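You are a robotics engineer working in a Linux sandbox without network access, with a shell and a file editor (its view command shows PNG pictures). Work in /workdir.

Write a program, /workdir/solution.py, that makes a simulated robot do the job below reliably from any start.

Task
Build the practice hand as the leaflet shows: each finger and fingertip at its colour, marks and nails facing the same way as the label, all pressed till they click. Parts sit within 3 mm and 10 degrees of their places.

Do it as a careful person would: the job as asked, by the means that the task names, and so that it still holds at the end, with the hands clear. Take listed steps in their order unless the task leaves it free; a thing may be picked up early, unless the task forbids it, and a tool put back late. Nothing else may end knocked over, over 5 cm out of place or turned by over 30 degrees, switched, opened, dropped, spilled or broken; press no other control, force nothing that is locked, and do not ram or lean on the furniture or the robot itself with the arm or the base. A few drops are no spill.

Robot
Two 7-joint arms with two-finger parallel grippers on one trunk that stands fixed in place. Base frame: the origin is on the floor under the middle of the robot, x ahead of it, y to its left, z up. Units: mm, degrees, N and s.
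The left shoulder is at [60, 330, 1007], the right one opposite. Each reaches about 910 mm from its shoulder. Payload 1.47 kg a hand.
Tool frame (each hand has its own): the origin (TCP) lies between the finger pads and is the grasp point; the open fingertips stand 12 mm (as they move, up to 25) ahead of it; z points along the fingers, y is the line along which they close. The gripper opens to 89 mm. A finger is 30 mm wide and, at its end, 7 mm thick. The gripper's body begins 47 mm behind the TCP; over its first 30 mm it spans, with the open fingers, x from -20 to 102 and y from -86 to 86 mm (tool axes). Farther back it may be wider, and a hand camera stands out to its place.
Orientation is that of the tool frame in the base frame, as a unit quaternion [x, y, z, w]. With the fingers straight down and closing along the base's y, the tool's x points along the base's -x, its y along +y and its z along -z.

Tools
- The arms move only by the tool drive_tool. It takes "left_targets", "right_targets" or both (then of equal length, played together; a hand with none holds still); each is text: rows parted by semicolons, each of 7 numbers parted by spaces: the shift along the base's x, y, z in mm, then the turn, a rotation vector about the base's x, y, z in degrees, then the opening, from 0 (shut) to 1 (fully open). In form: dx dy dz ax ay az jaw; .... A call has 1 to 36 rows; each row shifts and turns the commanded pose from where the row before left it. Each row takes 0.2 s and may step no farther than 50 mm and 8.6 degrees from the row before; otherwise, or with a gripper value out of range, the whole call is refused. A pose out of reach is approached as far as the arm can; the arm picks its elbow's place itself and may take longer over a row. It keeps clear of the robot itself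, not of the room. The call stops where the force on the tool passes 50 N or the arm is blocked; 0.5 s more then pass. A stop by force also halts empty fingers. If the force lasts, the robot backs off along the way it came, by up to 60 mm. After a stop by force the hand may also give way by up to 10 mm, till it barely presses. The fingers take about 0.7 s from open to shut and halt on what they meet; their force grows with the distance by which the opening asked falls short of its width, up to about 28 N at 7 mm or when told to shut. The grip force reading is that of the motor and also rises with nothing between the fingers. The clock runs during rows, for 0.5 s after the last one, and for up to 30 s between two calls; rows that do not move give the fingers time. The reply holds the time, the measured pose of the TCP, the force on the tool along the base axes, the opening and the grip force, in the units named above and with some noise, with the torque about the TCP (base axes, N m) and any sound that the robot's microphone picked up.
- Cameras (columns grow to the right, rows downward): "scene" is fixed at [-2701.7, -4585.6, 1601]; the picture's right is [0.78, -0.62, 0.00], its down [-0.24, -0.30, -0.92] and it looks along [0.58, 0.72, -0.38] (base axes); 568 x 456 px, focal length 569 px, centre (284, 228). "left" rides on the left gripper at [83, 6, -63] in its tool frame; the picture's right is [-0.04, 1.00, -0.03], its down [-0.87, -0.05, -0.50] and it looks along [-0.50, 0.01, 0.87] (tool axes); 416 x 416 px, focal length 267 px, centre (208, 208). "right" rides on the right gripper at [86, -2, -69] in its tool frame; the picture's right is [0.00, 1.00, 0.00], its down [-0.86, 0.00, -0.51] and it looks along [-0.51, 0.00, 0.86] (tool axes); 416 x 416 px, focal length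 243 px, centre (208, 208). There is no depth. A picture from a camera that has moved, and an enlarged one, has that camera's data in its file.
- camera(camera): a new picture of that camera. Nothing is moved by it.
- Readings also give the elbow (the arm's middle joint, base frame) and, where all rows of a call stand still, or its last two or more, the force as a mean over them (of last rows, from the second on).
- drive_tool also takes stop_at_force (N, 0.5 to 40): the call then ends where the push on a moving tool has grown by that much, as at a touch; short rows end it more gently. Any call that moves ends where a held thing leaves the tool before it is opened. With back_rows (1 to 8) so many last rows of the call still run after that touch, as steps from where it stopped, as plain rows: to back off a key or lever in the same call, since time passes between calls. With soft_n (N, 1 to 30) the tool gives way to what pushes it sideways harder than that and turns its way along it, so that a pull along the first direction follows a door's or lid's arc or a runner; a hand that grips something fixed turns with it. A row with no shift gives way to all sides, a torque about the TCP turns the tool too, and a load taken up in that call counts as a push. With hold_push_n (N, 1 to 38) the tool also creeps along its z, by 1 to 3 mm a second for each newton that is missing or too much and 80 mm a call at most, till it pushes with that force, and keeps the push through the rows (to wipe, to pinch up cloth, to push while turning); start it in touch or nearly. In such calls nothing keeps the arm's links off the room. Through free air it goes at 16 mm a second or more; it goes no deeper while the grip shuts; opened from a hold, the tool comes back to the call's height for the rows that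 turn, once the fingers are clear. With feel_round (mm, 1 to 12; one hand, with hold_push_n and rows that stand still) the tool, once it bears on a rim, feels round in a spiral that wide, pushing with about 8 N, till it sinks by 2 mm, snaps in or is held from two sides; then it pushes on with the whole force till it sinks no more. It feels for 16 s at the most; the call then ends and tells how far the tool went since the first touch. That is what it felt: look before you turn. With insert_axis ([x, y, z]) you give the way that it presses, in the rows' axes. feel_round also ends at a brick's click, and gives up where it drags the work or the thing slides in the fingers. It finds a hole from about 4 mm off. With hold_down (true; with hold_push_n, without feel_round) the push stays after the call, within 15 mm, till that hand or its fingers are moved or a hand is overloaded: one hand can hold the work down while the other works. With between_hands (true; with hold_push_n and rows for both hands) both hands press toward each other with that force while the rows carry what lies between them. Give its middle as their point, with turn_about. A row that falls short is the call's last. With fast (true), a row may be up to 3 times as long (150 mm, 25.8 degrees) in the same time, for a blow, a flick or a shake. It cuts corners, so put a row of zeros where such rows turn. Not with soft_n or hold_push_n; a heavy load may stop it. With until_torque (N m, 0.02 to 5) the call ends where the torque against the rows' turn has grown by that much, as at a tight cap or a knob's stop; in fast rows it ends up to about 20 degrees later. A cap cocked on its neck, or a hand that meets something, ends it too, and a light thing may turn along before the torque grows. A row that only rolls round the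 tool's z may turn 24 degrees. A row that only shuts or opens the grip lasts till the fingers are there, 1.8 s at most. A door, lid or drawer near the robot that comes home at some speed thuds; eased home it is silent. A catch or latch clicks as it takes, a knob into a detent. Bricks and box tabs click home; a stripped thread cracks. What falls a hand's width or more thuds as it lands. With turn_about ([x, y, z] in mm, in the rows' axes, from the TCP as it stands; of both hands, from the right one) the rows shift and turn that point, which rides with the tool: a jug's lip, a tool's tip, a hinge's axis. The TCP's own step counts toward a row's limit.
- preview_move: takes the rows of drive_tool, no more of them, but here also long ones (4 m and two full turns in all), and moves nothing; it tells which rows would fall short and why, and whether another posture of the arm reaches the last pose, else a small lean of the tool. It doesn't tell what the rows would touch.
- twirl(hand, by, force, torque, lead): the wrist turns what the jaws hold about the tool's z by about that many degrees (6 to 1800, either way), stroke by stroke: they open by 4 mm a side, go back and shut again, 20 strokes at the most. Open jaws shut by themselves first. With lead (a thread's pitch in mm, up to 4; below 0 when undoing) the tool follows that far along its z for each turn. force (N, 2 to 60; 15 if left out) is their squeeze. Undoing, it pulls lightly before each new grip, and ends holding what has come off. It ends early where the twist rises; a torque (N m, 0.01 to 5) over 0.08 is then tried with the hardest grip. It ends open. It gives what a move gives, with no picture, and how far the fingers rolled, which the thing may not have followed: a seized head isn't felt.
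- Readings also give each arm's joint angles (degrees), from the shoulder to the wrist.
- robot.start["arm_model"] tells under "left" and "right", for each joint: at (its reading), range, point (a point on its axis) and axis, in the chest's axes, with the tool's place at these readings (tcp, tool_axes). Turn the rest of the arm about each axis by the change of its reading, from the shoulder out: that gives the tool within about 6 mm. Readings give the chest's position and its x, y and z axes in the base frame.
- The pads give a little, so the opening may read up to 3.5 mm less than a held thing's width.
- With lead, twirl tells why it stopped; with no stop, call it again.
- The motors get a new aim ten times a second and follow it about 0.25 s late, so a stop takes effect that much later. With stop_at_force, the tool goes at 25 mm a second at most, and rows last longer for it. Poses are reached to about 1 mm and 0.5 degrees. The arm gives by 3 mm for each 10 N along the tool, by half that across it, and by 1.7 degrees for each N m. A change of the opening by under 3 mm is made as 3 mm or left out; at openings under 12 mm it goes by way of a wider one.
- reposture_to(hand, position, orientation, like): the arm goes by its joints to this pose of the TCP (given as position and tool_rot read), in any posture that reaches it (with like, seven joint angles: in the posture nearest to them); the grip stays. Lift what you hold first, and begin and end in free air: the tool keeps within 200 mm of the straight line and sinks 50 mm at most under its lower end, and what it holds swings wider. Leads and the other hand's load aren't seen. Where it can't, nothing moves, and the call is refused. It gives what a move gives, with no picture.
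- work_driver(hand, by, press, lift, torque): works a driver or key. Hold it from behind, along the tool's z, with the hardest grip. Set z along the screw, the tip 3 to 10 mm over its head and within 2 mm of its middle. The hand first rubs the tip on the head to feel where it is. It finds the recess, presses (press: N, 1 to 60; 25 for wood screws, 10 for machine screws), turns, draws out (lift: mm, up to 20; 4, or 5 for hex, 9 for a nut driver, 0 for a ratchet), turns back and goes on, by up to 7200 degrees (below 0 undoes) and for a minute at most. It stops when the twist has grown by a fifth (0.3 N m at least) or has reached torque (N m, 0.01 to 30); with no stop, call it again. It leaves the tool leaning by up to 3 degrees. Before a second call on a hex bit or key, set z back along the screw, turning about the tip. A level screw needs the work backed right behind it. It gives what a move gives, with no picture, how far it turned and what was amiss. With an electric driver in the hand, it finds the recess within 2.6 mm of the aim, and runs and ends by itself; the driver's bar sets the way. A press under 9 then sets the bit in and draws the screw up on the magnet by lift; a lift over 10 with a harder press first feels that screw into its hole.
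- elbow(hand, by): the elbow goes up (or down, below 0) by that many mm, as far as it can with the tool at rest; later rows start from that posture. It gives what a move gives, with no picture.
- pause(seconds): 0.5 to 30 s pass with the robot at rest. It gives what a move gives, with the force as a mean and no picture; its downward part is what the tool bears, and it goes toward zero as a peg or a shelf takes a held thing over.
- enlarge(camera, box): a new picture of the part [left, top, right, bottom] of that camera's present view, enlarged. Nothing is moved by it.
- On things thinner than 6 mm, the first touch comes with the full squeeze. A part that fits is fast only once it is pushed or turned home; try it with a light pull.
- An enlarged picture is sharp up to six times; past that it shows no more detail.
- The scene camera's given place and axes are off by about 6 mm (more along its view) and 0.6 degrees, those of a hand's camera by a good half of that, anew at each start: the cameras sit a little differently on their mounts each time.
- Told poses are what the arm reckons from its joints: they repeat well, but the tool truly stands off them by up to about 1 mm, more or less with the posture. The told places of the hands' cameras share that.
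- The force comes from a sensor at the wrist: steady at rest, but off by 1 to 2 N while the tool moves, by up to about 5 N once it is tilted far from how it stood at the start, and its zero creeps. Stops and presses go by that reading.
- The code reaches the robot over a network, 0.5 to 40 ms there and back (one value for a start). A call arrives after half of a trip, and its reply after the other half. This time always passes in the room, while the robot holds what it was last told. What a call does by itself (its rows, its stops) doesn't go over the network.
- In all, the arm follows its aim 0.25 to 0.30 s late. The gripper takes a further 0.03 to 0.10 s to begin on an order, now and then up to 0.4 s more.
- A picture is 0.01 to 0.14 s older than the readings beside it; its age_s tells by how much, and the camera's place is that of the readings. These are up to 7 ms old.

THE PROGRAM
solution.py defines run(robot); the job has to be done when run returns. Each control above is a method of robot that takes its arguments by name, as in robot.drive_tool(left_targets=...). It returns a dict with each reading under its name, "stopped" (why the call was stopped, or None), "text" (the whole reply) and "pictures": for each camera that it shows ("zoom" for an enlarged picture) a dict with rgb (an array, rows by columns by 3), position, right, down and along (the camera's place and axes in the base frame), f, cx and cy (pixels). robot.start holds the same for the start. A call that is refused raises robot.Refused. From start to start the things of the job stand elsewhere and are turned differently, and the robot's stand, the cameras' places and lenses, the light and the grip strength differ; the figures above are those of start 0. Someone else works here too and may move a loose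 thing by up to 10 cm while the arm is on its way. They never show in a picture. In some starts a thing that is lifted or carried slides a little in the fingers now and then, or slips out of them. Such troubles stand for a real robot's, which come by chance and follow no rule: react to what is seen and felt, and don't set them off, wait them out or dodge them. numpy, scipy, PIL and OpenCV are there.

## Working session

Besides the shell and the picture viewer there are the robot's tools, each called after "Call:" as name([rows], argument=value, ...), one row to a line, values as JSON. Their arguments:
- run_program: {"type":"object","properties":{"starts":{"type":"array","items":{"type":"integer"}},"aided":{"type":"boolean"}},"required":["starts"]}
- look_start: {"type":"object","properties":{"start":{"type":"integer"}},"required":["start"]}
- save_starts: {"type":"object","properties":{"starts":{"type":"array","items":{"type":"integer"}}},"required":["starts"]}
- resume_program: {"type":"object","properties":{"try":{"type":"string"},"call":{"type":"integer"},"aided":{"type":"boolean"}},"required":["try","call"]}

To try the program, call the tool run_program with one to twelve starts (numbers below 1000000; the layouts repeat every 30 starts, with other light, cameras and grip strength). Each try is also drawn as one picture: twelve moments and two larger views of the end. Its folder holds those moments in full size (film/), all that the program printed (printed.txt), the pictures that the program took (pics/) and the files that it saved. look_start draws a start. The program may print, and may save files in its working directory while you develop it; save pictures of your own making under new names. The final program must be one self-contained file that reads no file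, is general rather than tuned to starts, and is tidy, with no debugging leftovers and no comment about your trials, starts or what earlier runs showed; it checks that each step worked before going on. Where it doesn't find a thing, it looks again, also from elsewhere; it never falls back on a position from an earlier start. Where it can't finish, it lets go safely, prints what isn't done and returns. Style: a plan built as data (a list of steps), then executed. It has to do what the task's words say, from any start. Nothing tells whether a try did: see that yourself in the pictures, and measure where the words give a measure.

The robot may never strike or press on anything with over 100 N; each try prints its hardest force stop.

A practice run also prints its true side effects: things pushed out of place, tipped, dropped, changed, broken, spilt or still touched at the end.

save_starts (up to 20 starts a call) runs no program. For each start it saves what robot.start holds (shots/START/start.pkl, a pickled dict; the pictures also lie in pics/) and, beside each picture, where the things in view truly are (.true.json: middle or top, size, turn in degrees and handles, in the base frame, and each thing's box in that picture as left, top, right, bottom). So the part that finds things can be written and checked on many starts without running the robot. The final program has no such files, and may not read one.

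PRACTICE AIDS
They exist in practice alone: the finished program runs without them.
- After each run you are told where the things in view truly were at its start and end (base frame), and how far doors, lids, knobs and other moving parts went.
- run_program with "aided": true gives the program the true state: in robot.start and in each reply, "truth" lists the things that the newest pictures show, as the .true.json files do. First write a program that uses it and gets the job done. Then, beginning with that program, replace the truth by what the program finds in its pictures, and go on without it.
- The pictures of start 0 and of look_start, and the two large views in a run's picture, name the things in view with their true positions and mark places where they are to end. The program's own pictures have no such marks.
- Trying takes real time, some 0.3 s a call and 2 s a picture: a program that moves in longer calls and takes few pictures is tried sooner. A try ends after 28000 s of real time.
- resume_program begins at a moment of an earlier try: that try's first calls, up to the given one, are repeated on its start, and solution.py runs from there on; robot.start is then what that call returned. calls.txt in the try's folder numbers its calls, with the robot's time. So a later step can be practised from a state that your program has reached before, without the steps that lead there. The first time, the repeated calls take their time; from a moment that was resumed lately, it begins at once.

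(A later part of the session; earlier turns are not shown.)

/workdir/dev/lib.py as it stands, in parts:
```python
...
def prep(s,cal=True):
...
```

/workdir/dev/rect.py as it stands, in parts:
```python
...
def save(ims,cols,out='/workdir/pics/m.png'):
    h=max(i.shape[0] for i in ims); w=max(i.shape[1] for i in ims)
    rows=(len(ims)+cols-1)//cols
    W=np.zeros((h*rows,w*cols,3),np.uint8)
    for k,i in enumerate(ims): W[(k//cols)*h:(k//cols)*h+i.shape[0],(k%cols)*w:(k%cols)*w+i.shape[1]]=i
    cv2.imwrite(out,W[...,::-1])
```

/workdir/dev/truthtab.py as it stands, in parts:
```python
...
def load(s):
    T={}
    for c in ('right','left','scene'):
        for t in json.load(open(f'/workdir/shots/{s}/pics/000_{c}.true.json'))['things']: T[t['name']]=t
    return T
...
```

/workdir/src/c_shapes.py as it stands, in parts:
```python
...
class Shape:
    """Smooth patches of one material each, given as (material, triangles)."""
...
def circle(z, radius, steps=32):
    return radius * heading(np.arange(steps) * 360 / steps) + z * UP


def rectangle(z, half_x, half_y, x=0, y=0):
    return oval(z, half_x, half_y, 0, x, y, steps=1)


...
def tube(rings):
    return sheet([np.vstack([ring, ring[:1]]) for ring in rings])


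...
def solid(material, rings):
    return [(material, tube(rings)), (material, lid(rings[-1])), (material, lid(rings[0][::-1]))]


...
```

```bash
cd /workdir && for f in lib ds models params refine t_ref t_inst t_show t_find collect; do echo "#### $f"; cat dev/$f.py; done; ls -la runs/016_start0 runs/017_start40 runs/009_start2 runs/010_start2 runs/011_start2 runs/014_start0; ls shots; ls shots/0 shots/0/pics; du -sh runs shots
```

```text
#### lib
import glob, sys, pickle, time, os
sys.path.insert(0,'/workdir/dev')
_src=''.join(open(f).read() for f in sorted(glob.glob('/workdir/src/*.py')))
open(f'/tmp/cat_{os.getpid()}.py','w').write(_src)
exec(compile(_src,f'/tmp/cat_{os.getpid()}.py','exec'))
from ds import load, save
np.set_printoptions(precision=2,suppress=True,linewidth=170)
STARTS=list(range(10))+list(range(40,50))
def mkviews(d):
    out=[]
    for p in d['pics']:
        v=View(p['pic'],p['side'],p['tool'],p['opening']); v.name=p['name']; out.append(v)
    return out
def prep(s,cal=True):
    d=load(s); V=mkviews(d); z=d['truth']['practice hand stand']['foot_top_z'][0]
    Z=[v for v in V if v.name!='start' and (v.name!='wide' or s>=10)]
    W={sd:table_colour([v for v in Z if v.side==sd and not v.name.startswith('close')],z) for sd in SIDES}
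    W0={sd:table_colour([v for v in V if v.side==sd and v.name=='wide'],z) for sd in SIDES}
    if cal:
        c,z=pickle.load(open('/workdir/dev/cal.pkl','rb'))[s]
        for v in V: v.camera=v.told@c[v.side]
    for v in V[2:]: classify(v,(W if v in Z else W0)[v.side],z)
    return d['truth'],V[2:],z
#### ds
import pickle, numpy as np, cv2, glob
def load(s):
    f=sorted(glob.glob(f'/workdir/runs/01[67]_start{s}/data.pkl'))[-1]
    return pickle.load(open(f,'rb'))
def save(ims,cols,out='/workdir/pics/m.png',gamma=1.0):
    h=max(i.shape[0] for i in ims); w=max(i.shape[1] for i in ims)
    rows=(len(ims)+cols-1)//cols
    W=np.zeros((h*rows,w*cols,3),np.uint8)
    for k,i in enumerate(ims):
        if i.ndim==2: i=np.dstack([i]*3)
        W[(k//cols)*h:(k//cols)*h+i.shape[0],(k%cols)*w:(k%cols)*w+i.shape[1]]=i
    if gamma!=1: W=(255*(W/255.)**gamma).astype(np.uint8)
    cv2.imwrite(out,W[...,::-1])
#### models
# parametrised models, for refinement
def pad_tip(o): return 25-57+np.sqrt(57**2-(o/2-8.2)**2)
PG=dict(hx=15.,th=7.,tip=0.,gap=0.,len=38.)
def pads(P,o):
    t=pad_tip(o)+P['tip']; h=o/2+P['gap']
    return Shape(block('black',(-P['hx'],h,t-P['len']),(P['hx'],h+P['th'],t))+block('black',(-P['hx'],-h-P['th'],t-P['len']),(P['hx'],-h,t)))
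PF=dict(r0=9.,r1=8.6,rw=7.9,r2=8.6,r3=8.25,w=0.5,dw=2.,px=4.3,py=3.1,tx=3.5,ty=2.5,m0=2.,m1=14.,ma=34.,lo=12.,hi=8.)
LEN=dict(red=35,yellow=51,teal=60,purple=55,pink=40)
def finger(P,c):
    L=LEN[c]; w=P['w']*L
    prof=[(0,P['r0']),(w-P['dw'],P['r1']),(w,P['rw']),(w+P['dw'],P['r2']),(L,P['r3'])]
    return Shape(solid('cream',[circle(z,r) for z,r in prof])+peg(c,P['px'],P['py'],-P['lo'],0)+peg(c,P['tx'],P['ty'],L,L+P['hi'])
       +[(c,sheet([arc(z,np.interp(z,*zip(*prof))+0.15,P['ma']) for z in (P['m0'],P['m1'])]))])
PT=dict(sx=3.6,sy=2.6,r0=8.,r1=8.,z1=16.,r2=7.2,z2=20.,r3=5.,z3=23.,r4=2.,z4=25.,th=1.,nr=8.8,ny0=0.,ny1=0.,
        n0=5.,a0=30.,n1=9.,a1=52.,n2=17.,a2=57.,n3=26.,a3=54.,n4=32.,a4=36.,n5=35.,a5=12.)
def tip(P,c):
    body=solid('cream',[circle(0,P['r0'])]+[circle(P['z%d'%k],P['r%d'%k]) for k in range(1,5)])
    rows=[(P['n%d'%k],P['a%d'%k]) for k in range(6)]
    y=lambda z:P['ny0']+P['ny1']*(z-5)/30
    rings=[np.vstack([arc(z,P['nr'],a,y(z)),arc(z,P['nr']-P['th'],a,y(z))[::-1]]) for z,a in rows]
    return Shape(body+[(c,tube(rings)),('hole',lid(rectangle(0,P['sx'],P['sy'])[::-1]))])
PZ=[0,18,28,45,62,80,100,112]
PP={}
for z,hx,hy,c in zip(PZ,[28,27,28,36,43,46,46.5,46.5],[19,18,18,18,17,16,14,12.5],[16,16,16,16,16,15,13,12]):
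    PP['x%d'%z]=float(hx);PP['y%d'%z]=float(hy);PP['c%d'%z]=float(c)
TZ=[26,40,52,66]
for z,x,hx,hy in zip(TZ,[-26,-42,-54,-68],[8,18,18,12],[6,13,13,11.5]):
    PP['tc%d'%z]=float(x);PP['tx%d'%z]=float(hx);PP['ty%d'%z]=float(hy)
PP.update(sx=4.6,sy=3.4,sz=0.7,dz=100.,dr=4.,pitch=23.,thx=-68.,thz=66.)
def palm(P):
    body=solid('cream',[oval(z,P['x%d'%z],P['y%d'%z],P['c%d'%z]) for z in PZ])
    stub=solid('cream',[oval(z if z<66 else P['thz'],P['tx%d'%z],P['ty%d'%z],99,P['tc%d'%z]) for z in TZ])
    S=[(k*P['pitch'],112) for k in (-1.5,-.5,.5,1.5)]+[(P['thx'],P['thz'])]
    return Shape(body+stub+[('hole',lid(rectangle(z-P['sz'],P['sx'],P['sy'],x))) for x,z in S]+[('hole',lid(rectangle(0,12.2,7.2)[::-1]))])
PS=dict(R=62.,z1=13.,R2=57.,z2=18.,cx=27.,cy=18.,cc=15.,cz=24.,px=12.,py=7.,pz=46.,lx=30.,ly=7.5,l0=-35.)
def stand(P):
    return Shape(solid('black',[circle(0,P['R'],48),circle(P['z1'],P['R'],48),circle(P['z2'],P['R2'],48)])
        +solid('grey',[oval(z,P['cx'],P['cy'],P['cc']) for z in (P['z2'],P['cz'])])+peg('grey',P['px'],P['py'],P['cz'],P['pz'])
        +[('white',lid(rectangle(P['z2']+0.2,P['lx'],P['ly'],0,P['l0'])))])
PB=dict(hx=135.,hy=85.,c=12.,t=6.,bx=118.,by=13.,b0=40.,bz=19.,bc=4.,p0=-35.,pp=45.,ph=13.,px=3.3,py=2.3,hp=50.)
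def board(P):
    return Shape(solid('board',[oval(z,P['hx'],P['hy'],P['c']) for z in (0,P['t'])])
      +solid('grey',[oval(z,P['bx'],P['by'],P['bc'],0,P['b0']) for z in (P['t'],P['bz'])])
      +sum([peg('grey',P['px'],P['py'],P['t'],P['ph'],k*P['pp'],P['p0']) for k in range(-2,3)],[])
      +[('hole',lid(rectangle(P['bz']-0.5,4.8,3.6,k*P['hp'],P['b0']))) for k in range(-2,3)])
PR=dict(hx=90.,hy=60.,c=12.,t=6.,px=10.,py=6.,pz=18.,x=17.,y=0.)
def greyboard(P):
    return Shape(solid('grey',[oval(z,P['hx'],P['hy'],P['c']) for z in (0,P['t'])])+peg('grey',P['px'],P['py'],P['t'],P['pz'],P['x'],P['y']))
FAR=np.full((416,416),1e5)
def draw(view,items,scale=2,crop=None,gamma=0.75):
    im=cv2.resize((255*(view.rgb/255)**gamma).astype(np.uint8),None,fx=scale,fy=scale,interpolation=cv2.INTER_CUBIC); pts=[]
    for sh,T in items:
        o=outline(view,sh,T,FAR,3000)
        for p in o.at: im[int((p[1]+.5)*scale),int((p[0]+.5)*scale)]=(0,255,0); 
        pts.append(o.at)
    if crop:
        pts=np.concatenate(pts)
        if len(pts)<5: return np.zeros((crop,crop,3),np.uint8)
        c=(pts.min(0)+pts.max(0))/2*scale; c=np.clip(c,crop/2,416*scale-crop/2).astype(int)-crop//2
        im=im[c[1]:c[1]+crop,c[0]:c[0]+crop]
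    return im
from types import SimpleNamespace as NS
LYING=turn([[90,0,0]])[0]@turn(np.arange(0,360,15)[:,None]*UP)
def mk(name,shape,signs,rests,flat=False,rnd=False):
    from scipy.spatial import ConvexHull
    pts=np.unique(shape.corners.reshape(-1,3).round(2),axis=0); dirs=unit(lattice(*[range(-2,3)]*3)); hull=pts[np.unique((pts@dirs.T).argmax(0))]
    return NS(name=name,shape=shape,signs=signs,rests=np.array(rests),flat=flat,round=rnd,hull=hull,pose=None)
FN=dict(red='plastic thumb',yellow='plastic index finger',teal='plastic long finger',purple='plastic ring finger',pink='plastic little finger')
def things():
    T=[mk('pink parts board',board(PB),[('board',30,0.9)],[np.eye(3)],True),
       mk('practice hand stand',stand(PS),[('white',8,0.6),('black',45,0.5)],[np.eye(3)],True),
       mk('plastic palm',palm(PP),[('cream',16,0.85)],turn([[0,0,0],[90,0,0],[-90,0,0]])),
       mk('grey parts board',greyboard(PR),[('grey',25,0.8)],[np.eye(3)],True)]
    R=list(LYING)+[np.eye(3)]*12
    T+=[mk(FN[c],finger(PF,c),[(c,3,0.5),('cream',22,0.1)],R,rnd=True) for c in COLOURS]
    T+=[mk(c+' fingertip',tip(PT,c),[(c,3,0.5),('cream',22,0.1)],R,rnd=True) for c in COLOURS]
    return T
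class Ground:
    def __init__(s,z): s.table=z; s.boards=[]
    def height(s,p):
        h=np.full(p.shape[:-1],s.table)
        for b in s.boards:
            l=(p-b.pose[:3,3])@b.pose[:3,:3]; h=np.where(np.all(abs(l[...,:2])<b.shape.high[:2],-1),s.table+6,h)
        return h
    def gap(s,t,T):
        p=place(T,t.hull); return (p[...,2]-(s.table if t.flat else s.height(p))).min(-1)
#### params
PT.update({'sx': 3.15, 'sy': 2.13, 'r0': 7.33, 'r1': 7.97, 'z1': 14.14, 'r2': 6.15, 'z2': 20.55, 'r3': 3.61, 'z3': 23.01, 'r4': 2.69, 'z4': 23.19, 'th': -0.15, 'nr': 7.26, 'ny0': 0.11, 'ny1': 0.02, 'n0': 4.13, 'a0': 29.39, 'n1': 8.79, 'a1': 53.16, 'n2': 16.29, 'a2': 56.51, 'n3': 24.27, 'a3': 53.71, 'n4': 31.86, 'a4': 35.95, 'n5': 35.0, 'a5': 12.05})
PF.update({'r0': 9.2, 'r1': 8.66, 'rw': 9.1, 'r2': 9.03, 'r3': 8.09, 'w': 0.48, 'dw': 1.5, 'px': 4.16, 'py': 3.04, 'tx': 3.33, 'ty': 1.93, 'm0': 2.29, 'm1': 14.25, 'ma': 38.48, 'lo': 12.0, 'hi': 8.0})
PP.update({'x0': 29.04, 'y0': 19.57, 'c0': 15.37, 'x18': 28.74, 'y18': 18.41, 'c18': 15.53, 'x28': 27.31, 'y28': 16.59, 'c28': 16.6, 'x45': 36.19, 'y45': 16.23, 'c45': 15.73, 'x62': 42.5, 'y62': 16.07, 'c62': 14.39, 'x80': 46.38, 'y80': 14.76, 'c80': 14.98, 'x100': 47.08, 'y100': 13.26, 'c100': 12.26, 'x112': 47.36, 'y112': 11.62, 'c112': 11.74, 'tc26': -25.27, 'tx26': 9.54, 'ty26': 5.79, 'tc40': -41.9, 'tx40': 18.18, 'ty40': 12.29, 'tc52': -53.21, 'tx52': 18.78, 'ty52': 12.62, 'tc66': -65.92, 'tx66': 13.11, 'ty66': 10.89, 'sx': 4.6, 'sy': 3.4, 'sz': 0.7, 'dz': 100.0, 'dr': 4.0, 'pitch': 23.0, 'thx': -68.0, 'thz': 67.72})
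PS.update({'R': 62.0, 'z1': 14.35, 'R2': 58.25, 'z2': 18.01, 'cx': 28.98, 'cy': 19.96, 'cc': 17.94, 'cz': 22.67, 'px': 10.77, 'py': 5.51, 'pz': 46.0, 'lx': 32.34, 'ly': 8.28, 'l0': -36.11})
PR.update({'hx': 90.0, 'hy': 60.0, 'c': 11.66, 't': 6.0, 'px': 8.43, 'py': 4.88, 'pz': 18.0, 'x': 16.95, 'y': 0.26})
PB.update({'hx': 135.0, 'hy': 86.2, 'c': 10.45, 't': 6.0, 'bx': 117.59, 'by': 11.52, 'b0': 38.1, 'bz': 19.0, 'bc': 1.93, 'p0': -37.3, 'pp': 45.2, 'ph': 12.52, 'px': 3.09, 'py': 1.53, 'hp': 50.0})
#### refine
def normal_eq(build,P,keys,T,views,covers,reach,leeway):
    """Schur-reduced normal equations on the shape parameters for one instance."""
    sh=build(P); D=[]
    for k in keys:
        Q=dict(P); Q[k]+=0.01; D.append((build(Q).corners-sh.corners)/0.01)
    D=np.array(D); n=len(keys); m=6+2*len(views)
    H=np.zeros((n+m,n+m)); g=np.zeros(n+m); centre=point(T,sh.middle); res=[]
    for k,(view,cover) in enumerate(zip(views,covers)):
        e=outline(view,sh,shifted(T,view.camera[:3,:2]@SHIFTS[k]),cover,500)
        if len(e.at)<8: continue
        pts=place(T,e.points); grain=np.maximum((pts-view.eye)@view.camera[:3,2],20)/view.f
        miss,sure=find_edges(view,e,int(np.clip(reach/grain.mean(),2,30))); miss=miss*grain
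        push=np.column_stack([e.normal,-np.sum(e.normal*view.sightlines(e.at)[:,:2],1)])@view.camera[:3,:3].T
        c=sh.corners[e.face]; A=np.stack([c[:,1]-c[:,0],c[:,2]-c[:,0]],-1)
        uv=(np.linalg.pinv(A)@(e.points-c[:,0])[...,None])[...,0].clip(0,1); b=np.column_stack([1-uv.sum(1),uv])
        dp=np.einsum('knij,ni->knj',D[:,e.face],b)
        row=np.zeros((len(miss),n+m)); row[:,:n]=np.einsum('knj,nj->nk',dp,push@T[:3,:3])
        row[:,n:n+3]=push; row[:,n+3:n+6]=np.radians(np.cross(pts-centre,push)); row[:,n+6+2*k:n+8+2*k]=e.normal
        w=sure*0.3/(0.15**2+(0.6*grain)**2)/(1+(miss/np.maximum(reach/2,grain))**2)**2
        H+=(row.T*w)@row; g+=(row.T*w)@miss; res+=list(abs(miss[sure>0.3]))
    H[n:,n:]+=np.diag(np.append(1/np.array(leeway,float)**2,np.full(m-6,1/0.6**2)))
    K=H[:n,n:]@np.linalg.inv(H[n:,n:])
    return H[:n,:n]-K@H[n:,:n], g[:n]-K@g[n:], np.array(res)
def refine(P,keys,inst,reaches,sig=1.0):
    """inst: list of dict(build,T,views,covers,leeway)"""
    P=dict(P)
    for reach in reaches:
        H=np.zeros((len(keys),)*2); g=np.zeros(len(keys)); R=[]
        for I in inst:
            I['T']=fit(I['build'](P),I['T'],I['views'],I['covers'],I['leeway'],reaches=(max(reach,1.5),reach,reach))
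            h,b,r=normal_eq(I['build'],P,keys,I['T'],I['views'],I['covers'],reach,I['leeway']); H+=h; g+=b; R+=list(r)
        d=np.linalg.solve(H+np.eye(len(keys))*len(inst)*0.3/sig**2,g)*1.3
        for k,v in zip(keys,d): P[k]+=v
        print('reach',reach,'median miss %.3f'%np.median(R),'n',len(R),'step %.2f'%abs(d).max(),flush=True)
    sd=np.sqrt(np.diag(np.linalg.inv(H+1e-3*np.eye(len(keys)))))
    print(', '.join('%s=%.2f(%.2f)'%(k,P[k],s) for k,s in zip(keys,sd)))
    return P
#### t_ref
exec(open('/workdir/dev/lib.py').read()); exec(open('/workdir/dev/models.py').read()); exec(open('/workdir/dev/refine.py').read())
if os.path.exists('dev/params.py'): exec(open('dev/params.py').read())
TH={t.name:t for t in things()}
for what in sys.argv[1:]:
    inst=[]
    for s in STARTS:
        tr,V,z=prep(s); I=pickle.load(open(f'dev/inst_{s}.pkl','rb'))
        def add(name,build,vs,lee=(8,8,8,20,20,20)):
            if name not in I or not vs or norm(point(I[name],TH[name].shape.middle)-tr[name]['centre'])>(3.5 if TH[name].round else 5): return
            cs=[]
            for v in vs:
                c=render(v,fingers(v.opening),v.tool)[1]
                for m in I:
                    if m!=name and v.shows(I[m][:3,3],-200): c=np.minimum(c,render(v,TH[m].shape,I[m])[1]+1)
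                cs.append(c.astype(np.float16))
            inst.append(dict(build=build,T=I[name],views=vs,covers=cs,leeway=lee))
        for c in COLOURS:
            if what=='PT': add(c+' fingertip',lambda P,c=c:tip(P,c),[v for v in V if v.name=='close '+c+' fingertip'])
            if what=='PF': add(FN[c],lambda P,c=c:finger(P,c),[v for v in V if v.name=='close '+FN[c]])
        if what=='PP': add('plastic palm',palm,[v for v in V if v.name=='palm'])
        if what=='PS': add('practice hand stand',stand,[v for v in V if v.name=='stand'],(8,8,1,.1,.1,10))
        if what=='PB': add('pink parts board',board,[v for v in V if v.name=='board'][:4],(8,8,1,.1,.1,10))
        if what=='PR': add('grey parts board',greyboard,[v for v in V if v.name=='palm'],(8,8,1,.1,.1,10))
    P=globals()[what]
    fixed=dict(PT=['n5'],PF=['lo','hi'],PP=['dz','dr','sz'],PS=['R','pz'],PB=['hx','t','bz'],PR=['hx','hy','t','pz'])[what]
    print(what,len(inst))
    P=refine(P,[k for k in P if k not in fixed],inst,dict(PB=[5,4,3,2,1.5,1],PR=[5,4,3,2,1.5,1],PS=[4,3,2,1.5,1,1],PP=[3,2,2,1.5,1,1]).get(what,[2,1.5,1,1,.7,.6,.5]))
    open('dev/params.py','a').write('%s.update(%r)\n'%(what,{k:round(float(v),2) for k,v in P.items()}))
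#### t_inst
exec(open('/workdir/dev/lib.py').read()); exec(open('/workdir/dev/models.py').read())
if os.path.exists('dev/params.py'): exec(open('dev/params.py').read())
TH=things()
for s in map(int,sys.argv[1:]):
    tr,V,z=prep(s); out={}; line=[]
    base={v:render(v,fingers(v.opening),v.tool)[1] for v in V}
    for th in TH:
        if th.name not in tr: continue
        t=tr[th.name]; c=np.array(t['centre'])
        vs=[v for v in V if v.shows(c,-30) and (v.name!='wide' or not th.round)]; cs=[base[v] for v in vs]
        if th.round:
            R=np.array([np.eye(3)]*600) if t['tilt']<20 else RANDOM.choice(LYING,600)
            R=turn((t['yaw']+(180*RANDOM.integers(0,2,600) if t['tilt']>20 else np.zeros(600)))[:,None]*UP)@R
        elif 'palm' in th.name and t['tilt']>20: R=turn(RANDOM.uniform(0,360,(600,1))*UP)@RANDOM.choice(th.rests[1:],600)
        else: R=turn((t['yaw']+np.zeros(600))[:,None]*UP)
        P=pose(c-R@th.shape.middle,R)
        def worth(P):
            e,m=evidence(th.shape,P,vs,cs); return e-abs(e)*(norm(point(P,th.shape.middle)-c)/8)**2
        T=climb(th,P,worth,40)[0] if not th.flat else P[0]
        if th.flat: T[2,3]=z
        T=fit(th.shape,T,vs,cs,(8,8,1.5,.2,.2,10) if th.flat else (8,8,8,20,20,20)); a,m=agreement(th.shape,T,vs,cs); out[th.name]=T
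        line.append('%.1f q%.2f'%(norm(point(T,th.shape.middle)-c),a/max(m,1)))
        for v in V: base[v]=np.minimum(base[v],render(v,th.shape,T)[1])
    print(s,' | '.join(line),flush=True); pickle.dump(out,open(f'/workdir/dev/inst_{s}.pkl','wb'))
#### t_show
exec(open('/workdir/dev/lib.py').read()); exec(open('/workdir/dev/models.py').read())
if os.path.exists('dev/params.py'): exec(open('dev/params.py').read())
TH={t.name:t for t in things()}; ims=[]; what=sys.argv[1]; n=int(sys.argv[2])
for s in map(int,sys.argv[3:]):
    tr,V,z=prep(s); I=pickle.load(open(f'dev/inst_{s}.pkl','rb')); k=0
    for v in V:
        if what in v.name and k<n and not (what=='plastic' and 'palm' in v.name):
            k+=1
            if v.name.startswith('close'): ims.append(draw(v,[(TH[v.name[6:]].shape,I[v.name[6:]])],2 if 'tip' not in what else 2,380 if 'tip' in what else 520))
            else: ims.append(draw(v,[(TH[m].shape,I[m]) for m in I],1,gamma=0.9))
save(ims,4 if ims[0].shape[0]<450 else 3)
#### t_find
exec(open('/workdir/dev/lib.py').read()); exec(open('/workdir/dev/models.py').read())
if os.path.exists('dev/params.py'): exec(open('dev/params.py').read())
TH=things(); t=time.time()
for th in TH: specks(th.shape)
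print('specks',time.time()-t)
for s in map(int,sys.argv[1:]):
    tr,V,z=prep(s); G=Ground(z); t0=time.time()
    S=[v for v in V if not v.name.startswith('close')]
    base={v:render(v,fingers(v.opening),v.tool)[1] for v in V}; hide={v:base[v].copy() for v in V}
    line=[]; out={}
    for th in TH:
        vs=[v for v in S if (v.name=='wide' if not th.round else v.name=='board')]; cs=[hide[v] for v in vs]
        def worth(P):
            e,m=evidence(th.shape,P,vs,cs); return e-abs(e)*(1-1/(1+(G.gap(th,P)/12)**2))
        P=guesses(th,vs,cs,G,3000)
        if not len(P): line.append(th.name+' NONE'); continue
        T=climb(th,P,worth)[0]
        lee=(8,8,1.5,.2,.2,10) if th.flat else (8,8,8,20,20,20)
        vs=[v for v in S if v.shows(point(T,th.shape.middle),-30) and (v.name!='wide' or not th.round)]; cs=[base[v] for v in vs]
        T1=fit(th.shape,T,vs,cs,lee); a,m=agreement(th.shape,T1,vs,cs)
        th.pose=T1; out[th.name]=T1
        if 'board' in th.name: G.boards.append(th)
        for v in V:
            f,dp=render(v,th.shape,T1); base[v]=np.minimum(base[v],dp); hide[v]=np.minimum(hide[v],dp if 'board' in th.name else np.where(f>=0,0,1e4))
        e=point(T1,th.shape.middle)-tr[th.name]['centre'] if th.name in tr else np.zeros(3)*np.nan
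        line.append('%s %.0f/%.1f q%.2f'%(th.name.replace('plastic ','').replace(' parts','').replace('practice hand ','').replace(' fingertip','T').replace(' finger',''),norm(point(T,th.shape.middle)-point(T1,th.shape.middle)),norm(e),a/max(m,1))+('!!' if not norm(e)<5 else ''))
    print(s,'%.0fs'%(time.time()-t0),' | '.join(line),flush=True)
    pickle.dump(out,open(f'/tmp/found_{s}.pkl','wb'))
#### collect
import pickle, time
def run(robot):
    st={s:robot.start for s in SIDES}
    def cur(s):
        r=st[s]; return pose(r[s+'_position'],Rotation.from_quat(r[s+'_tool_rot']).as_matrix())
    mount={}
    pics=[]
    def keep(s,p,name):
        pics.append(dict(side=s,name=name,tool=cur(s),pic=p,opening=st[s][s+'_opening'],q=st[s][s+'_joint angles']))
    for s in SIDES:
        p=robot.start['pictures'][s]; mount[s]=invert(cur(s))@pose(p['position'],np.column_stack([p['right'],p['down'],p['along']])); keep(s,p,'start')
    def go(s,T,jaw=1.0):
        path=glide(s,cur(s),T); prev=cur(s); rows=[]
        for P in path:
            rows.append([*(P[:3,3]-prev[:3,3]),*rotvec(P[:3,:3]@prev[:3,:3].T),jaw]); prev=P
        rows+=[[0]*6+[jaw]]*2
        for i in range(0,len(rows),36):
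            st[s]=robot.drive_tool(**{s+'_targets':';'.join(' '.join('%.3f'%v for v in r) for r in rows[i:i+36])})
        if 'reach' in st[s]['text']: print(s,np.round(apart(cur(s),T),2),posture(s,T).joints[0].round(),st[s][s+'_joint angles'],[l for l in st[s]['text'].split('\n') if 'reach' in l])
    def view(s,target,az,tilt,dist,yaw):
        d=heading(az)*np.sin(np.radians(tilt))-UP*np.cos(np.radians(tilt))
        ray=mount[s][:3,:3]@unit([0,-0.21,1])
        R=axes(d,heading(yaw))@axes(ray,EX).T
        return pose(np.array(target)-d*dist-R@mount[s][:3,3],R)
    truth={}
    def snap(s,name,box=None):
        r=robot.enlarge(camera=s,box=box) if box else robot.camera(camera=s)
        for t in r.get('truth',[]): truth[t['name']]=t
        keep(s,r['pictures']['zoom' if box else s],name)
    for t in robot.start.get('truth',[]): truth[t['name']]=t
    def fix(s,T):
        q=posture(s,T).joints[0]
        if abs(q-st[s][s+'_joint angles']).max()>25:
            try: st[s]=robot.reposture_to(hand=s,position=T[:3,3].tolist(),orientation=Rotation.from_matrix(T[:3,:3]).as_quat().tolist(),like=q.tolist())
            except robot.Refused as e: print('refused',s,e)
    def zoom(s,name,target,size):
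        f=robot.start['pictures'][s]['f']; d=point(invert(cur(s)@mount[s]),target)
        u,v=208+f*d[:2]/d[2]; h=int(np.clip(f*size/2/d[2],35,208))
        if not(0<u<416 and 0<v<416): return
        u,v=int(np.clip(u,h,416-h)),int(np.clip(v,h,416-h)); snap(s,name,[u-h,v-h,u+h,v+h])
    V={'right':[((640,-270,760),75,16,350,10),((640,-170,760),-75,16,350,90),((640,-40,760),30,14,350,-50)],
       'left':[((630,80,760),-35,16,440,50),((610,220,760),-100,14,420,-100),((650,380,760),25,12,440,0)]}
    for s in SIDES[::-1]:
        for k,v in enumerate(V[s]):
            T=view(s,*v)
            if k==0: fix(s,T)
            go(s,T); fix(s,T); st[s]=robot.pause(seconds=0.5)
            snap(s,'wide',[0,0,416,416])
            if s=='right' or k==0:
                b=truth['pink parts board']
                for e in (-1,1): zoom(s,'board',np.array(b['centre'])+e*95*heading(b['yaw']),270)
            if s=='left':
                for n in ('practice hand stand','plastic palm'):
                    if n in truth: zoom(s,n.split()[-1],truth[n]['centre'],200)
        if s=='right':
            rng=np.random.default_rng(int(b['centre'][0]))
            names=[n for n in truth if 'finger' in n or 'thumb' in n]
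            for n in rng.permutation(names)[:4]:
                c=np.array(truth[n]['centre'])
                for k in range(2):
                    R=leaning([rng.uniform(-12,12),rng.uniform(-20,0),0],rng.uniform(-60,90))
                    T=pose(c-R[:,2]*(125+40*k),R)
                    if T[2,3]<b['foot_top_z'][0]+125: T[2,3]=b['foot_top_z'][0]+125
                    if posture(s,T).ease()[0]<0 or T[1,3]>truth['practice hand stand']['centre'][1]-20: continue
                    go(s,T); fix(s,T); zoom(s,'close '+n,c,110)
            go(s,pose([500,-400,1000],leaning([0,0,0],0)))
    pickle.dump(dict(pics=pics,truth=truth),open('data.pkl','wb'))
runs/009_start2:
total 14064
drwxr-xr-x  2 agent agent     4096 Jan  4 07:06 .
drwxr-xr-x 36 agent agent     4096 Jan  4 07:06 ..
-rw-r--r--  1 agent agent      911 Jan  1  1970 calls.txt
-rw-r--r--  1 agent agent  1315868 Jan  1  1970 film.png
-rw-r--r--  1 agent agent 13054279 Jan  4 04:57 log.pkl
-rw-r--r--  1 agent agent      463 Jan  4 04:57 printed.txt
-rw-r--r--  1 agent agent     5112 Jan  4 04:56 solution.py

runs/010_start2:
total 4960
drwxr-xr-x  2 agent agent    4096 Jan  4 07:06 .
drwxr-xr-x 36 agent agent    4096 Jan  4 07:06 ..
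-rw-r--r--  1 agent agent     691 Jan  1  1970 calls.txt
-rw-r--r--  1 agent agent 1394508 Jan  1  1970 film.png
-rw-r--r--  1 agent agent 3654359 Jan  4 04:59 log.pkl
-rw-r--r--  1 agent agent    2444 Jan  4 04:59 printed.txt
-rw-r--r--  1 agent agent    5561 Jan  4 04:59 solution.py

runs/011_start2:
total 2856
drwxr-xr-x  2 agent agent    4096 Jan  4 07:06 .
drwxr-xr-x 36 agent agent    4096 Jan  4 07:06 ..
-rw-r--r--  1 agent agent    2035 Jan  1  1970 calls.txt
-rw-r--r--  1 agent agent 1325252 Jan  1  1970 film.png
-rw-r--r--  1 agent agent 1565952 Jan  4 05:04 log.pkl
-rw-r--r--  1 agent agent    3007 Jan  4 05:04 printed.txt
-rw-r--r--  1 agent agent    8279 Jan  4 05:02 solution.py

runs/014_start0:
total 7332
drwxr-xr-x  2 agent agent    4096 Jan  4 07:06 .
drwxr-xr-x 36 agent agent    4096 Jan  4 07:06 ..
-rw-r--r--  1 agent agent     944 Jan  1  1970 calls.txt
-rw-r--r--  1 agent agent 1206972 Jan  1  1970 film.png
-rw-r--r--  1 agent agent 6270195 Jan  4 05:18 log.pkl
-rw-r--r--  1 agent agent    2306 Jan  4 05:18 printed.txt
-rw-r--r--  1 agent agent    8522 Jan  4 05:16 solution.py

runs/016_start0:
total 15364
drwxr-xr-x  2 agent agent     4096 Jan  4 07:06 .
drwxr-xr-x 36 agent agent     4096 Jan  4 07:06 ..
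-rw-r--r--  1 agent agent      923 Jan  1  1970 calls.txt
-rw-r--r--  1 agent agent 14557112 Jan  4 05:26 data.pkl
-rw-r--r--  1 agent agent  1147733 Jan  1  1970 film.png
-rw-r--r--  1 agent agent        0 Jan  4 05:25 printed.txt
-rw-r--r--  1 agent agent     9818 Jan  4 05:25 solution.py

runs/017_start40:
total 14404
drwxr-xr-x  2 agent agent     4096 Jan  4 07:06 .
drwxr-xr-x 36 agent agent     4096 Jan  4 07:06 ..
-rw-r--r--  1 agent agent      849 Jan  1  1970 calls.txt
-rw-r--r--  1 agent agent 13517574 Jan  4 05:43 data.pkl
-rw-r--r--  1 agent agent  1200878 Jan  1  1970 film.png
-rw-r--r--  1 agent agent        0 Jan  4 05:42 printed.txt
-rw-r--r--  1 agent agent     9832 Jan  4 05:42 solution.py
0
1
10
11
12
13
14
15
16
17
18
19
2
3
30
31
32
33
4
5
6
60
61
62
63
7
8
9
shots/0:
pics
start.pkl

shots/0/pics:
000_left.json
000_left.png
000_left.true.json
000_right.json
000_right.png
000_right.true.json
000_scene.json
000_scene.png
000_scene.true.json
358M	runs
77M	shots
```

```bash
cd /workdir && export OMP_NUM_THREADS=1 OPENBLAS_NUM_THREADS=1 && cat > /tmp/v1.py <<'E'
exec(open('/workdir/dev/lib.py').read())
tr,V,z=prep(42)
print([v.name for v in V])
save([v.rgb for v in V if v.name in('wide',)]+[v.rgb for v in V if v.name in('board',)][:2]+[v.rgb for v in V if v.name in('stand','palm')][:4],4)
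E
python3 /tmp/v1.py; nproc; free -g; pip list 2>/dev/null | head -40
```

```text
['wide', 'board', 'board', 'wide', 'board', 'wide', 'board', 'board', 'close plastic little finger', 'close plastic little finger', 'close plastic ring finger', 'close plastic long finger', 'close plastic long finger', 'close pink fingertip', 'close pink fingertip', 'wide', 'board', 'board', 'stand', 'wide', 'stand', 'palm', 'wide', 'stand', 'palm']
1
               total        used        free      shared  buff/cache   available
Mem:               3           0           2           0           0           3
Swap:              0           0           0
```

View /workdir/pics/m.png

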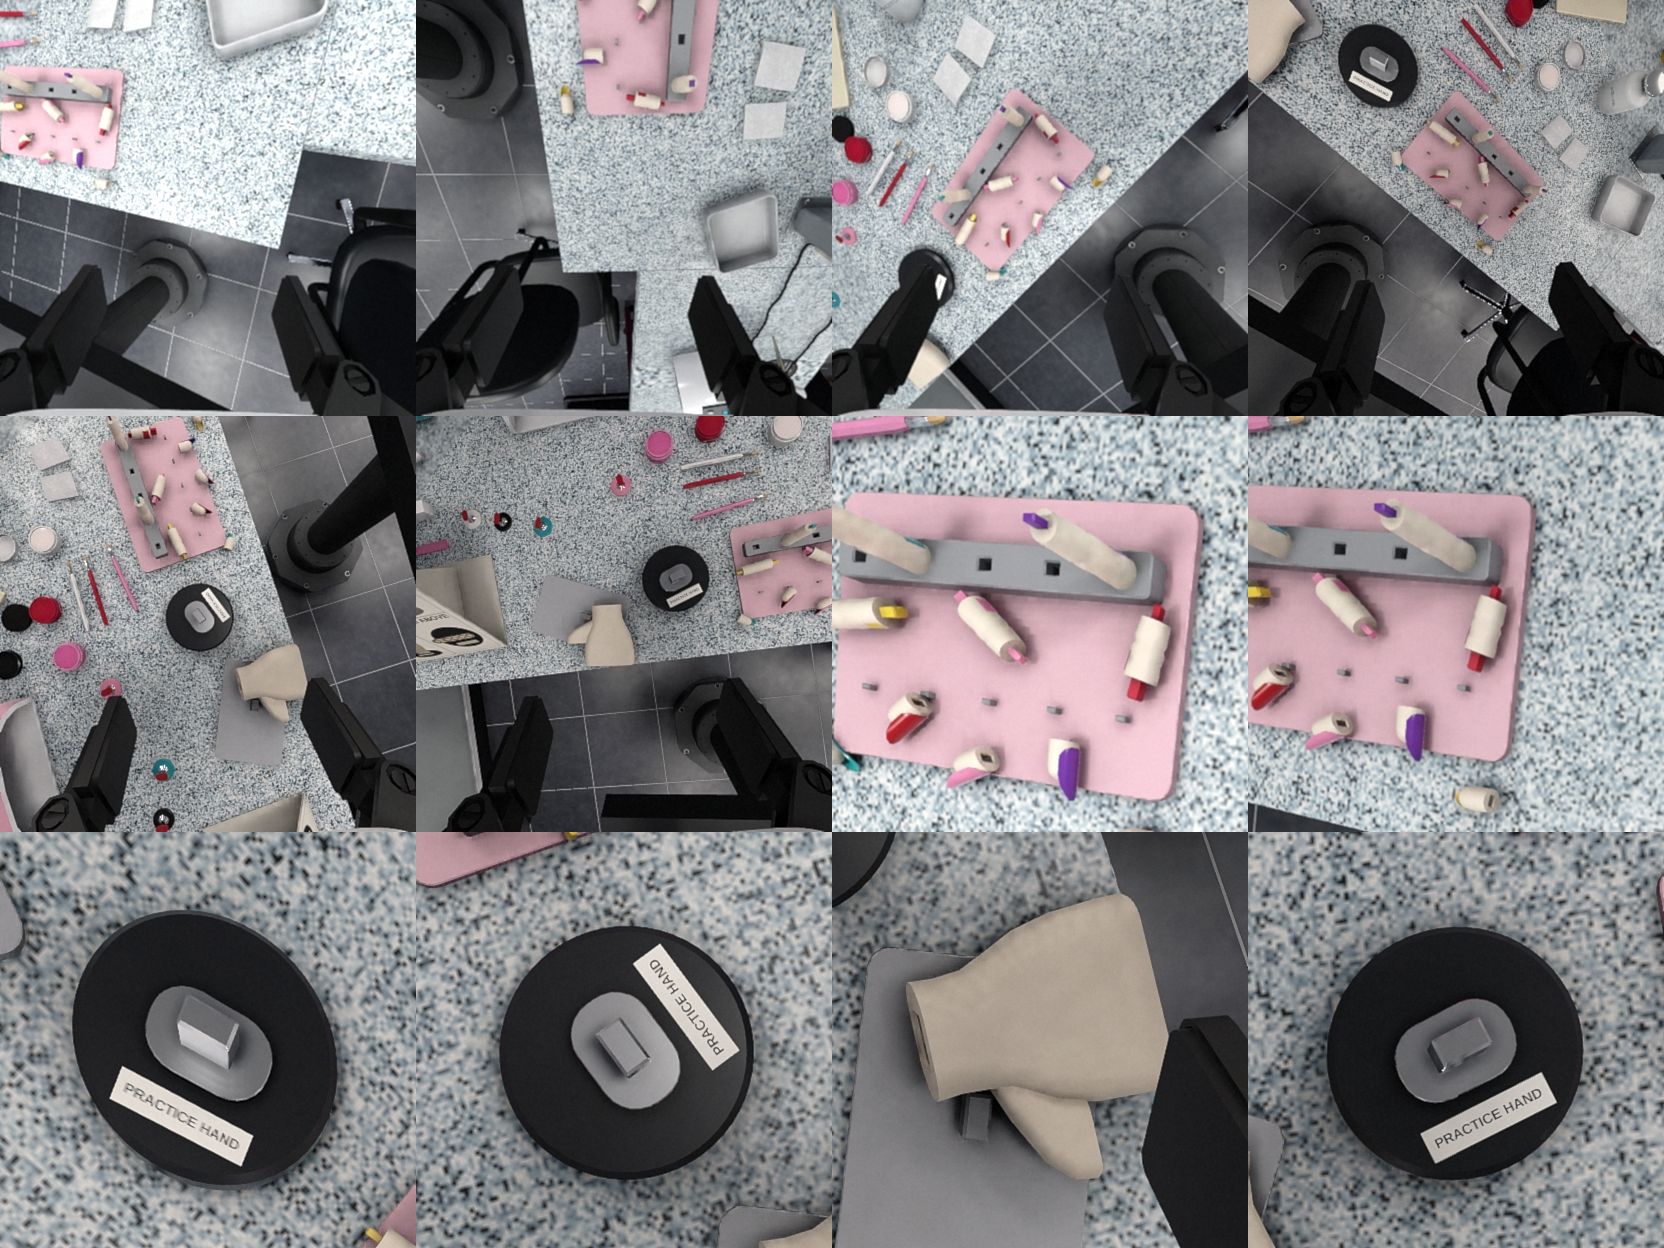

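View /workdir/pics/m.png

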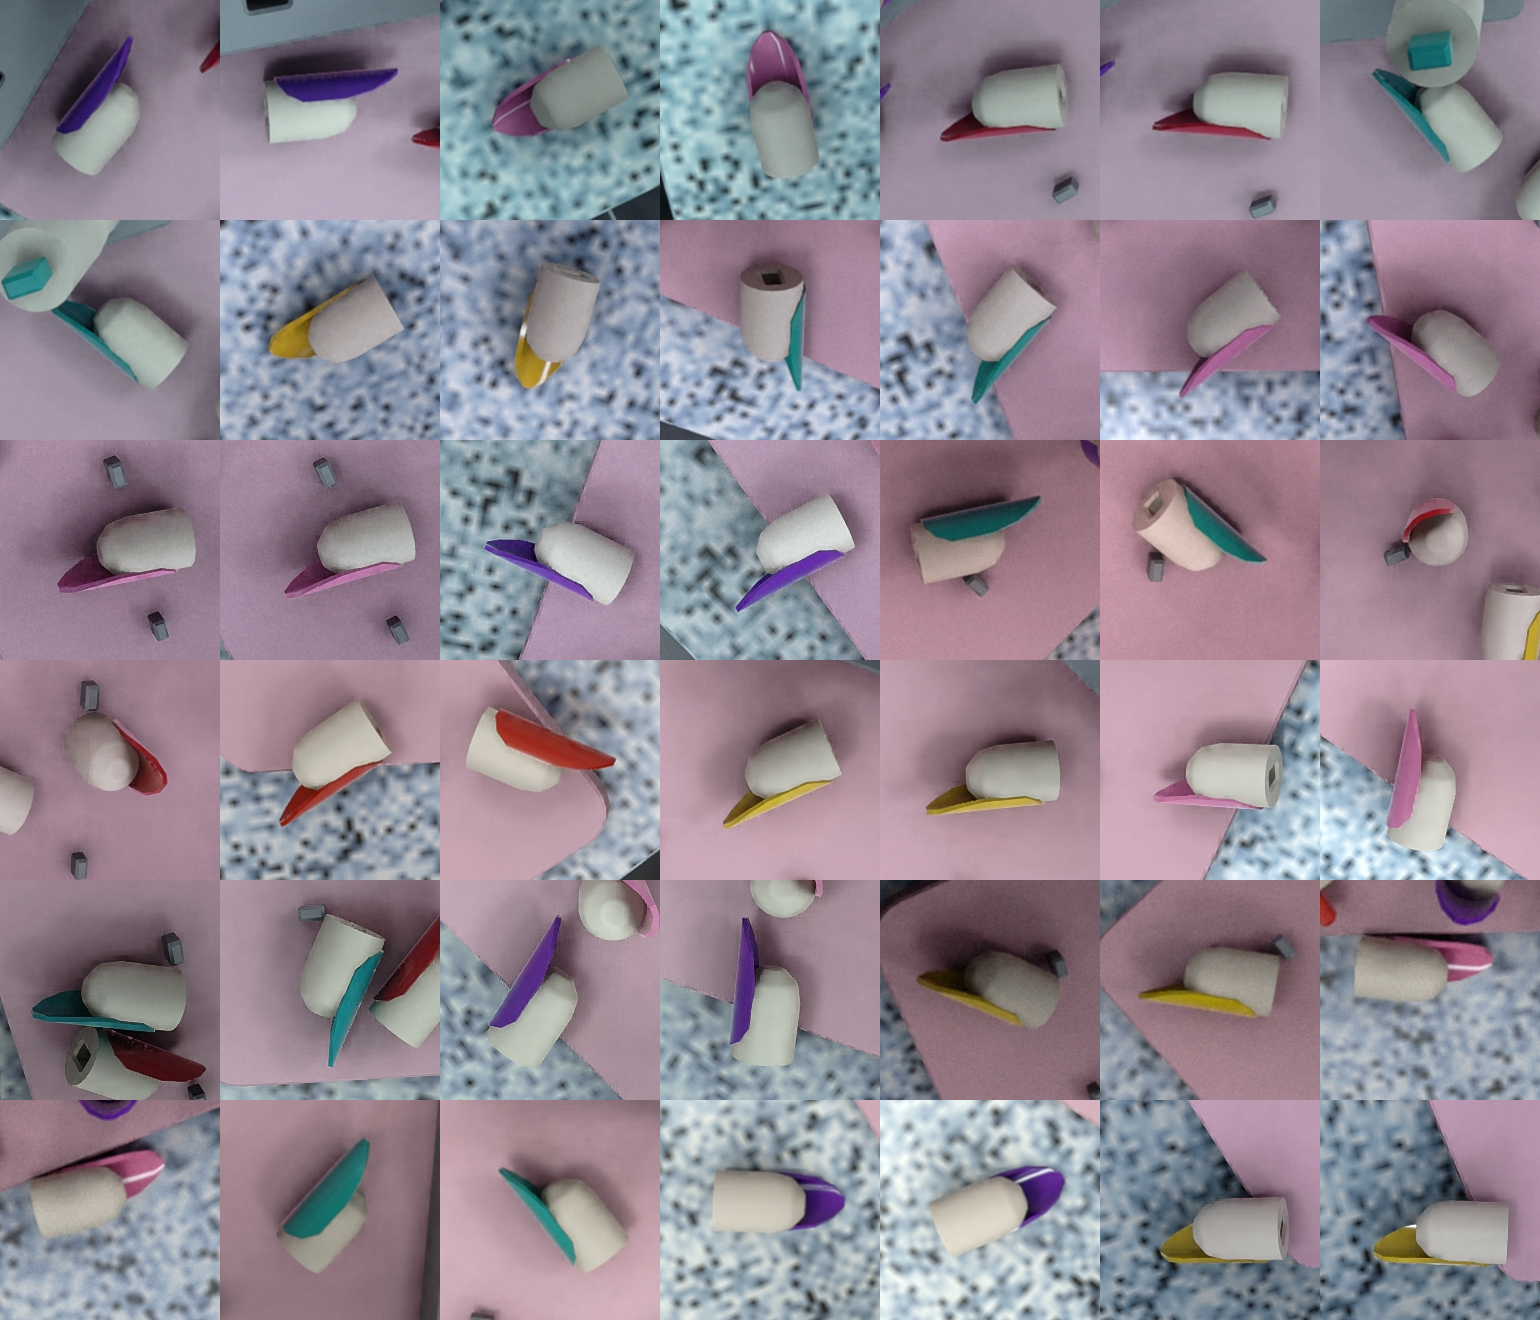

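```bash
cd /workdir && export OMP_NUM_THREADS=1 OPENBLAS_NUM_THREADS=1 && python3 - <<'E'
import re
s=open('dev/models.py').read()
a=s.index("PT=dict("); b=s.index("PZ=")
s=s[:a]+'''PT=dict(sx=3.5,sy=2.3,r0=8.,r1=7.8,z1=15.,r2=6.6,z2=20.,r3=4.,z3=23.,r4=2.,z4=23.5,th=1.,nr=8.6,y3=0.,y4=0.,y5=0.,
        n0=4.2,a0=30.,n1=9.,a1=48.,n2=17.,a2=52.,n3=25.,a3=48.,n4=32.,a4=30.,n5=35.,a5=10.)
def tip(P,c):
    body=solid('cream',[circle(0,P['r0'])]+[circle(P['z%d'%k],P['r%d'%k]) for k in range(1,5)])
    rows=[(P['n%d'%k],P['a%d'%k],P.get('y%d'%k,0)) for k in range(6)]
    rings=[np.vstack([arc(z,P['nr'],a,y),arc(z,P['nr']-P['th'],a,y)[::-1]]) for z,a,y in rows]
    return Shape(body+[(c,tube(rings)),('hole',lid(rectangle(0,P['sx'],P['sy'])[::-1]))])
'''+s[b:]
open('dev/models.py','w').write(s)
s=open('dev/t_ref.py').read().replace("PT=['n5']","PT=['r0','th','nr']")
open('dev/t_ref.py','w').write(s)
E
(timeout 570 python3 dev/t_ref.py PT > /tmp/pt.txt 2>&1 &) ; cat > /tmp/v1.py <<'E'
exec(open('/workdir/dev/lib.py').read())
ims=[]
for f in ('009_start2','010_start2','011_start2'):
    L=pickle.load(open(f'runs/{f}/log.pkl','rb'))
    print(f,[l['name'] for l in L])
    ims+=[cv2.resize(np.asarray(l['pic']['rgb'],np.uint8),(277,277),interpolation=cv2.INTER_AREA) for l in L]
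save(ims,6)
E
python3 /tmp/v1.py; sleep 100; cat /tmp/pt.txt
```

```text
009_start2 ['palm', 'full', 'stand', 'palm', 'full', 'palm', 'full', 'stand', 'palm', 'full', 'palm', 'full', 'stand', 'full', 'long', 'tip', 'full', 'long', 'tip', 'full', 'long', 'tip', 'full', 'long', 'tip']
010_start2 ['held', 'held', 'after', 'held', 'heldz', 'heldz', 'heldz']
011_start2 ['heldz', 'heldz', 'after']
PT 34
reach 2 median miss 0.119 n 5285 step 1.06
reach 1.5 median miss 0.077 n 5045 step 0.68
reach 1 median miss 0.071 n 4929 step 0.38
reach 1 median miss 0.070 n 4927 step 0.41
reach 0.7 median miss 0.069 n 4813 step 0.23
reach 0.6 median miss 0.071 n 4852 step 0.21
reach 0.5 median miss 0.072 n 4859 step 0.20
sx=3.14(0.54), sy=2.37(0.19), r1=8.50(0.11), z1=15.64(0.22), r2=6.40(0.26), z2=20.31(0.29), r3=3.25(0.16), z3=23.00(0.15), r4=2.76(0.11), z4=22.57(0.32), y3=0.14(0.26), y4=0.03(1.13), y5=0.02(0.90), n0=3.93(0.10), a0=29.70(0.89), n1=8.70(0.13), a1=51.07(0.52), n2=16.86(0.23), a2=51.96(0.57), n3=22.53(0.44), a3=47.90(2.18), n4=31.92(3.50), a4=29.98(11.72), n5=35.04(3.84), a5=9.94(5.47)
```

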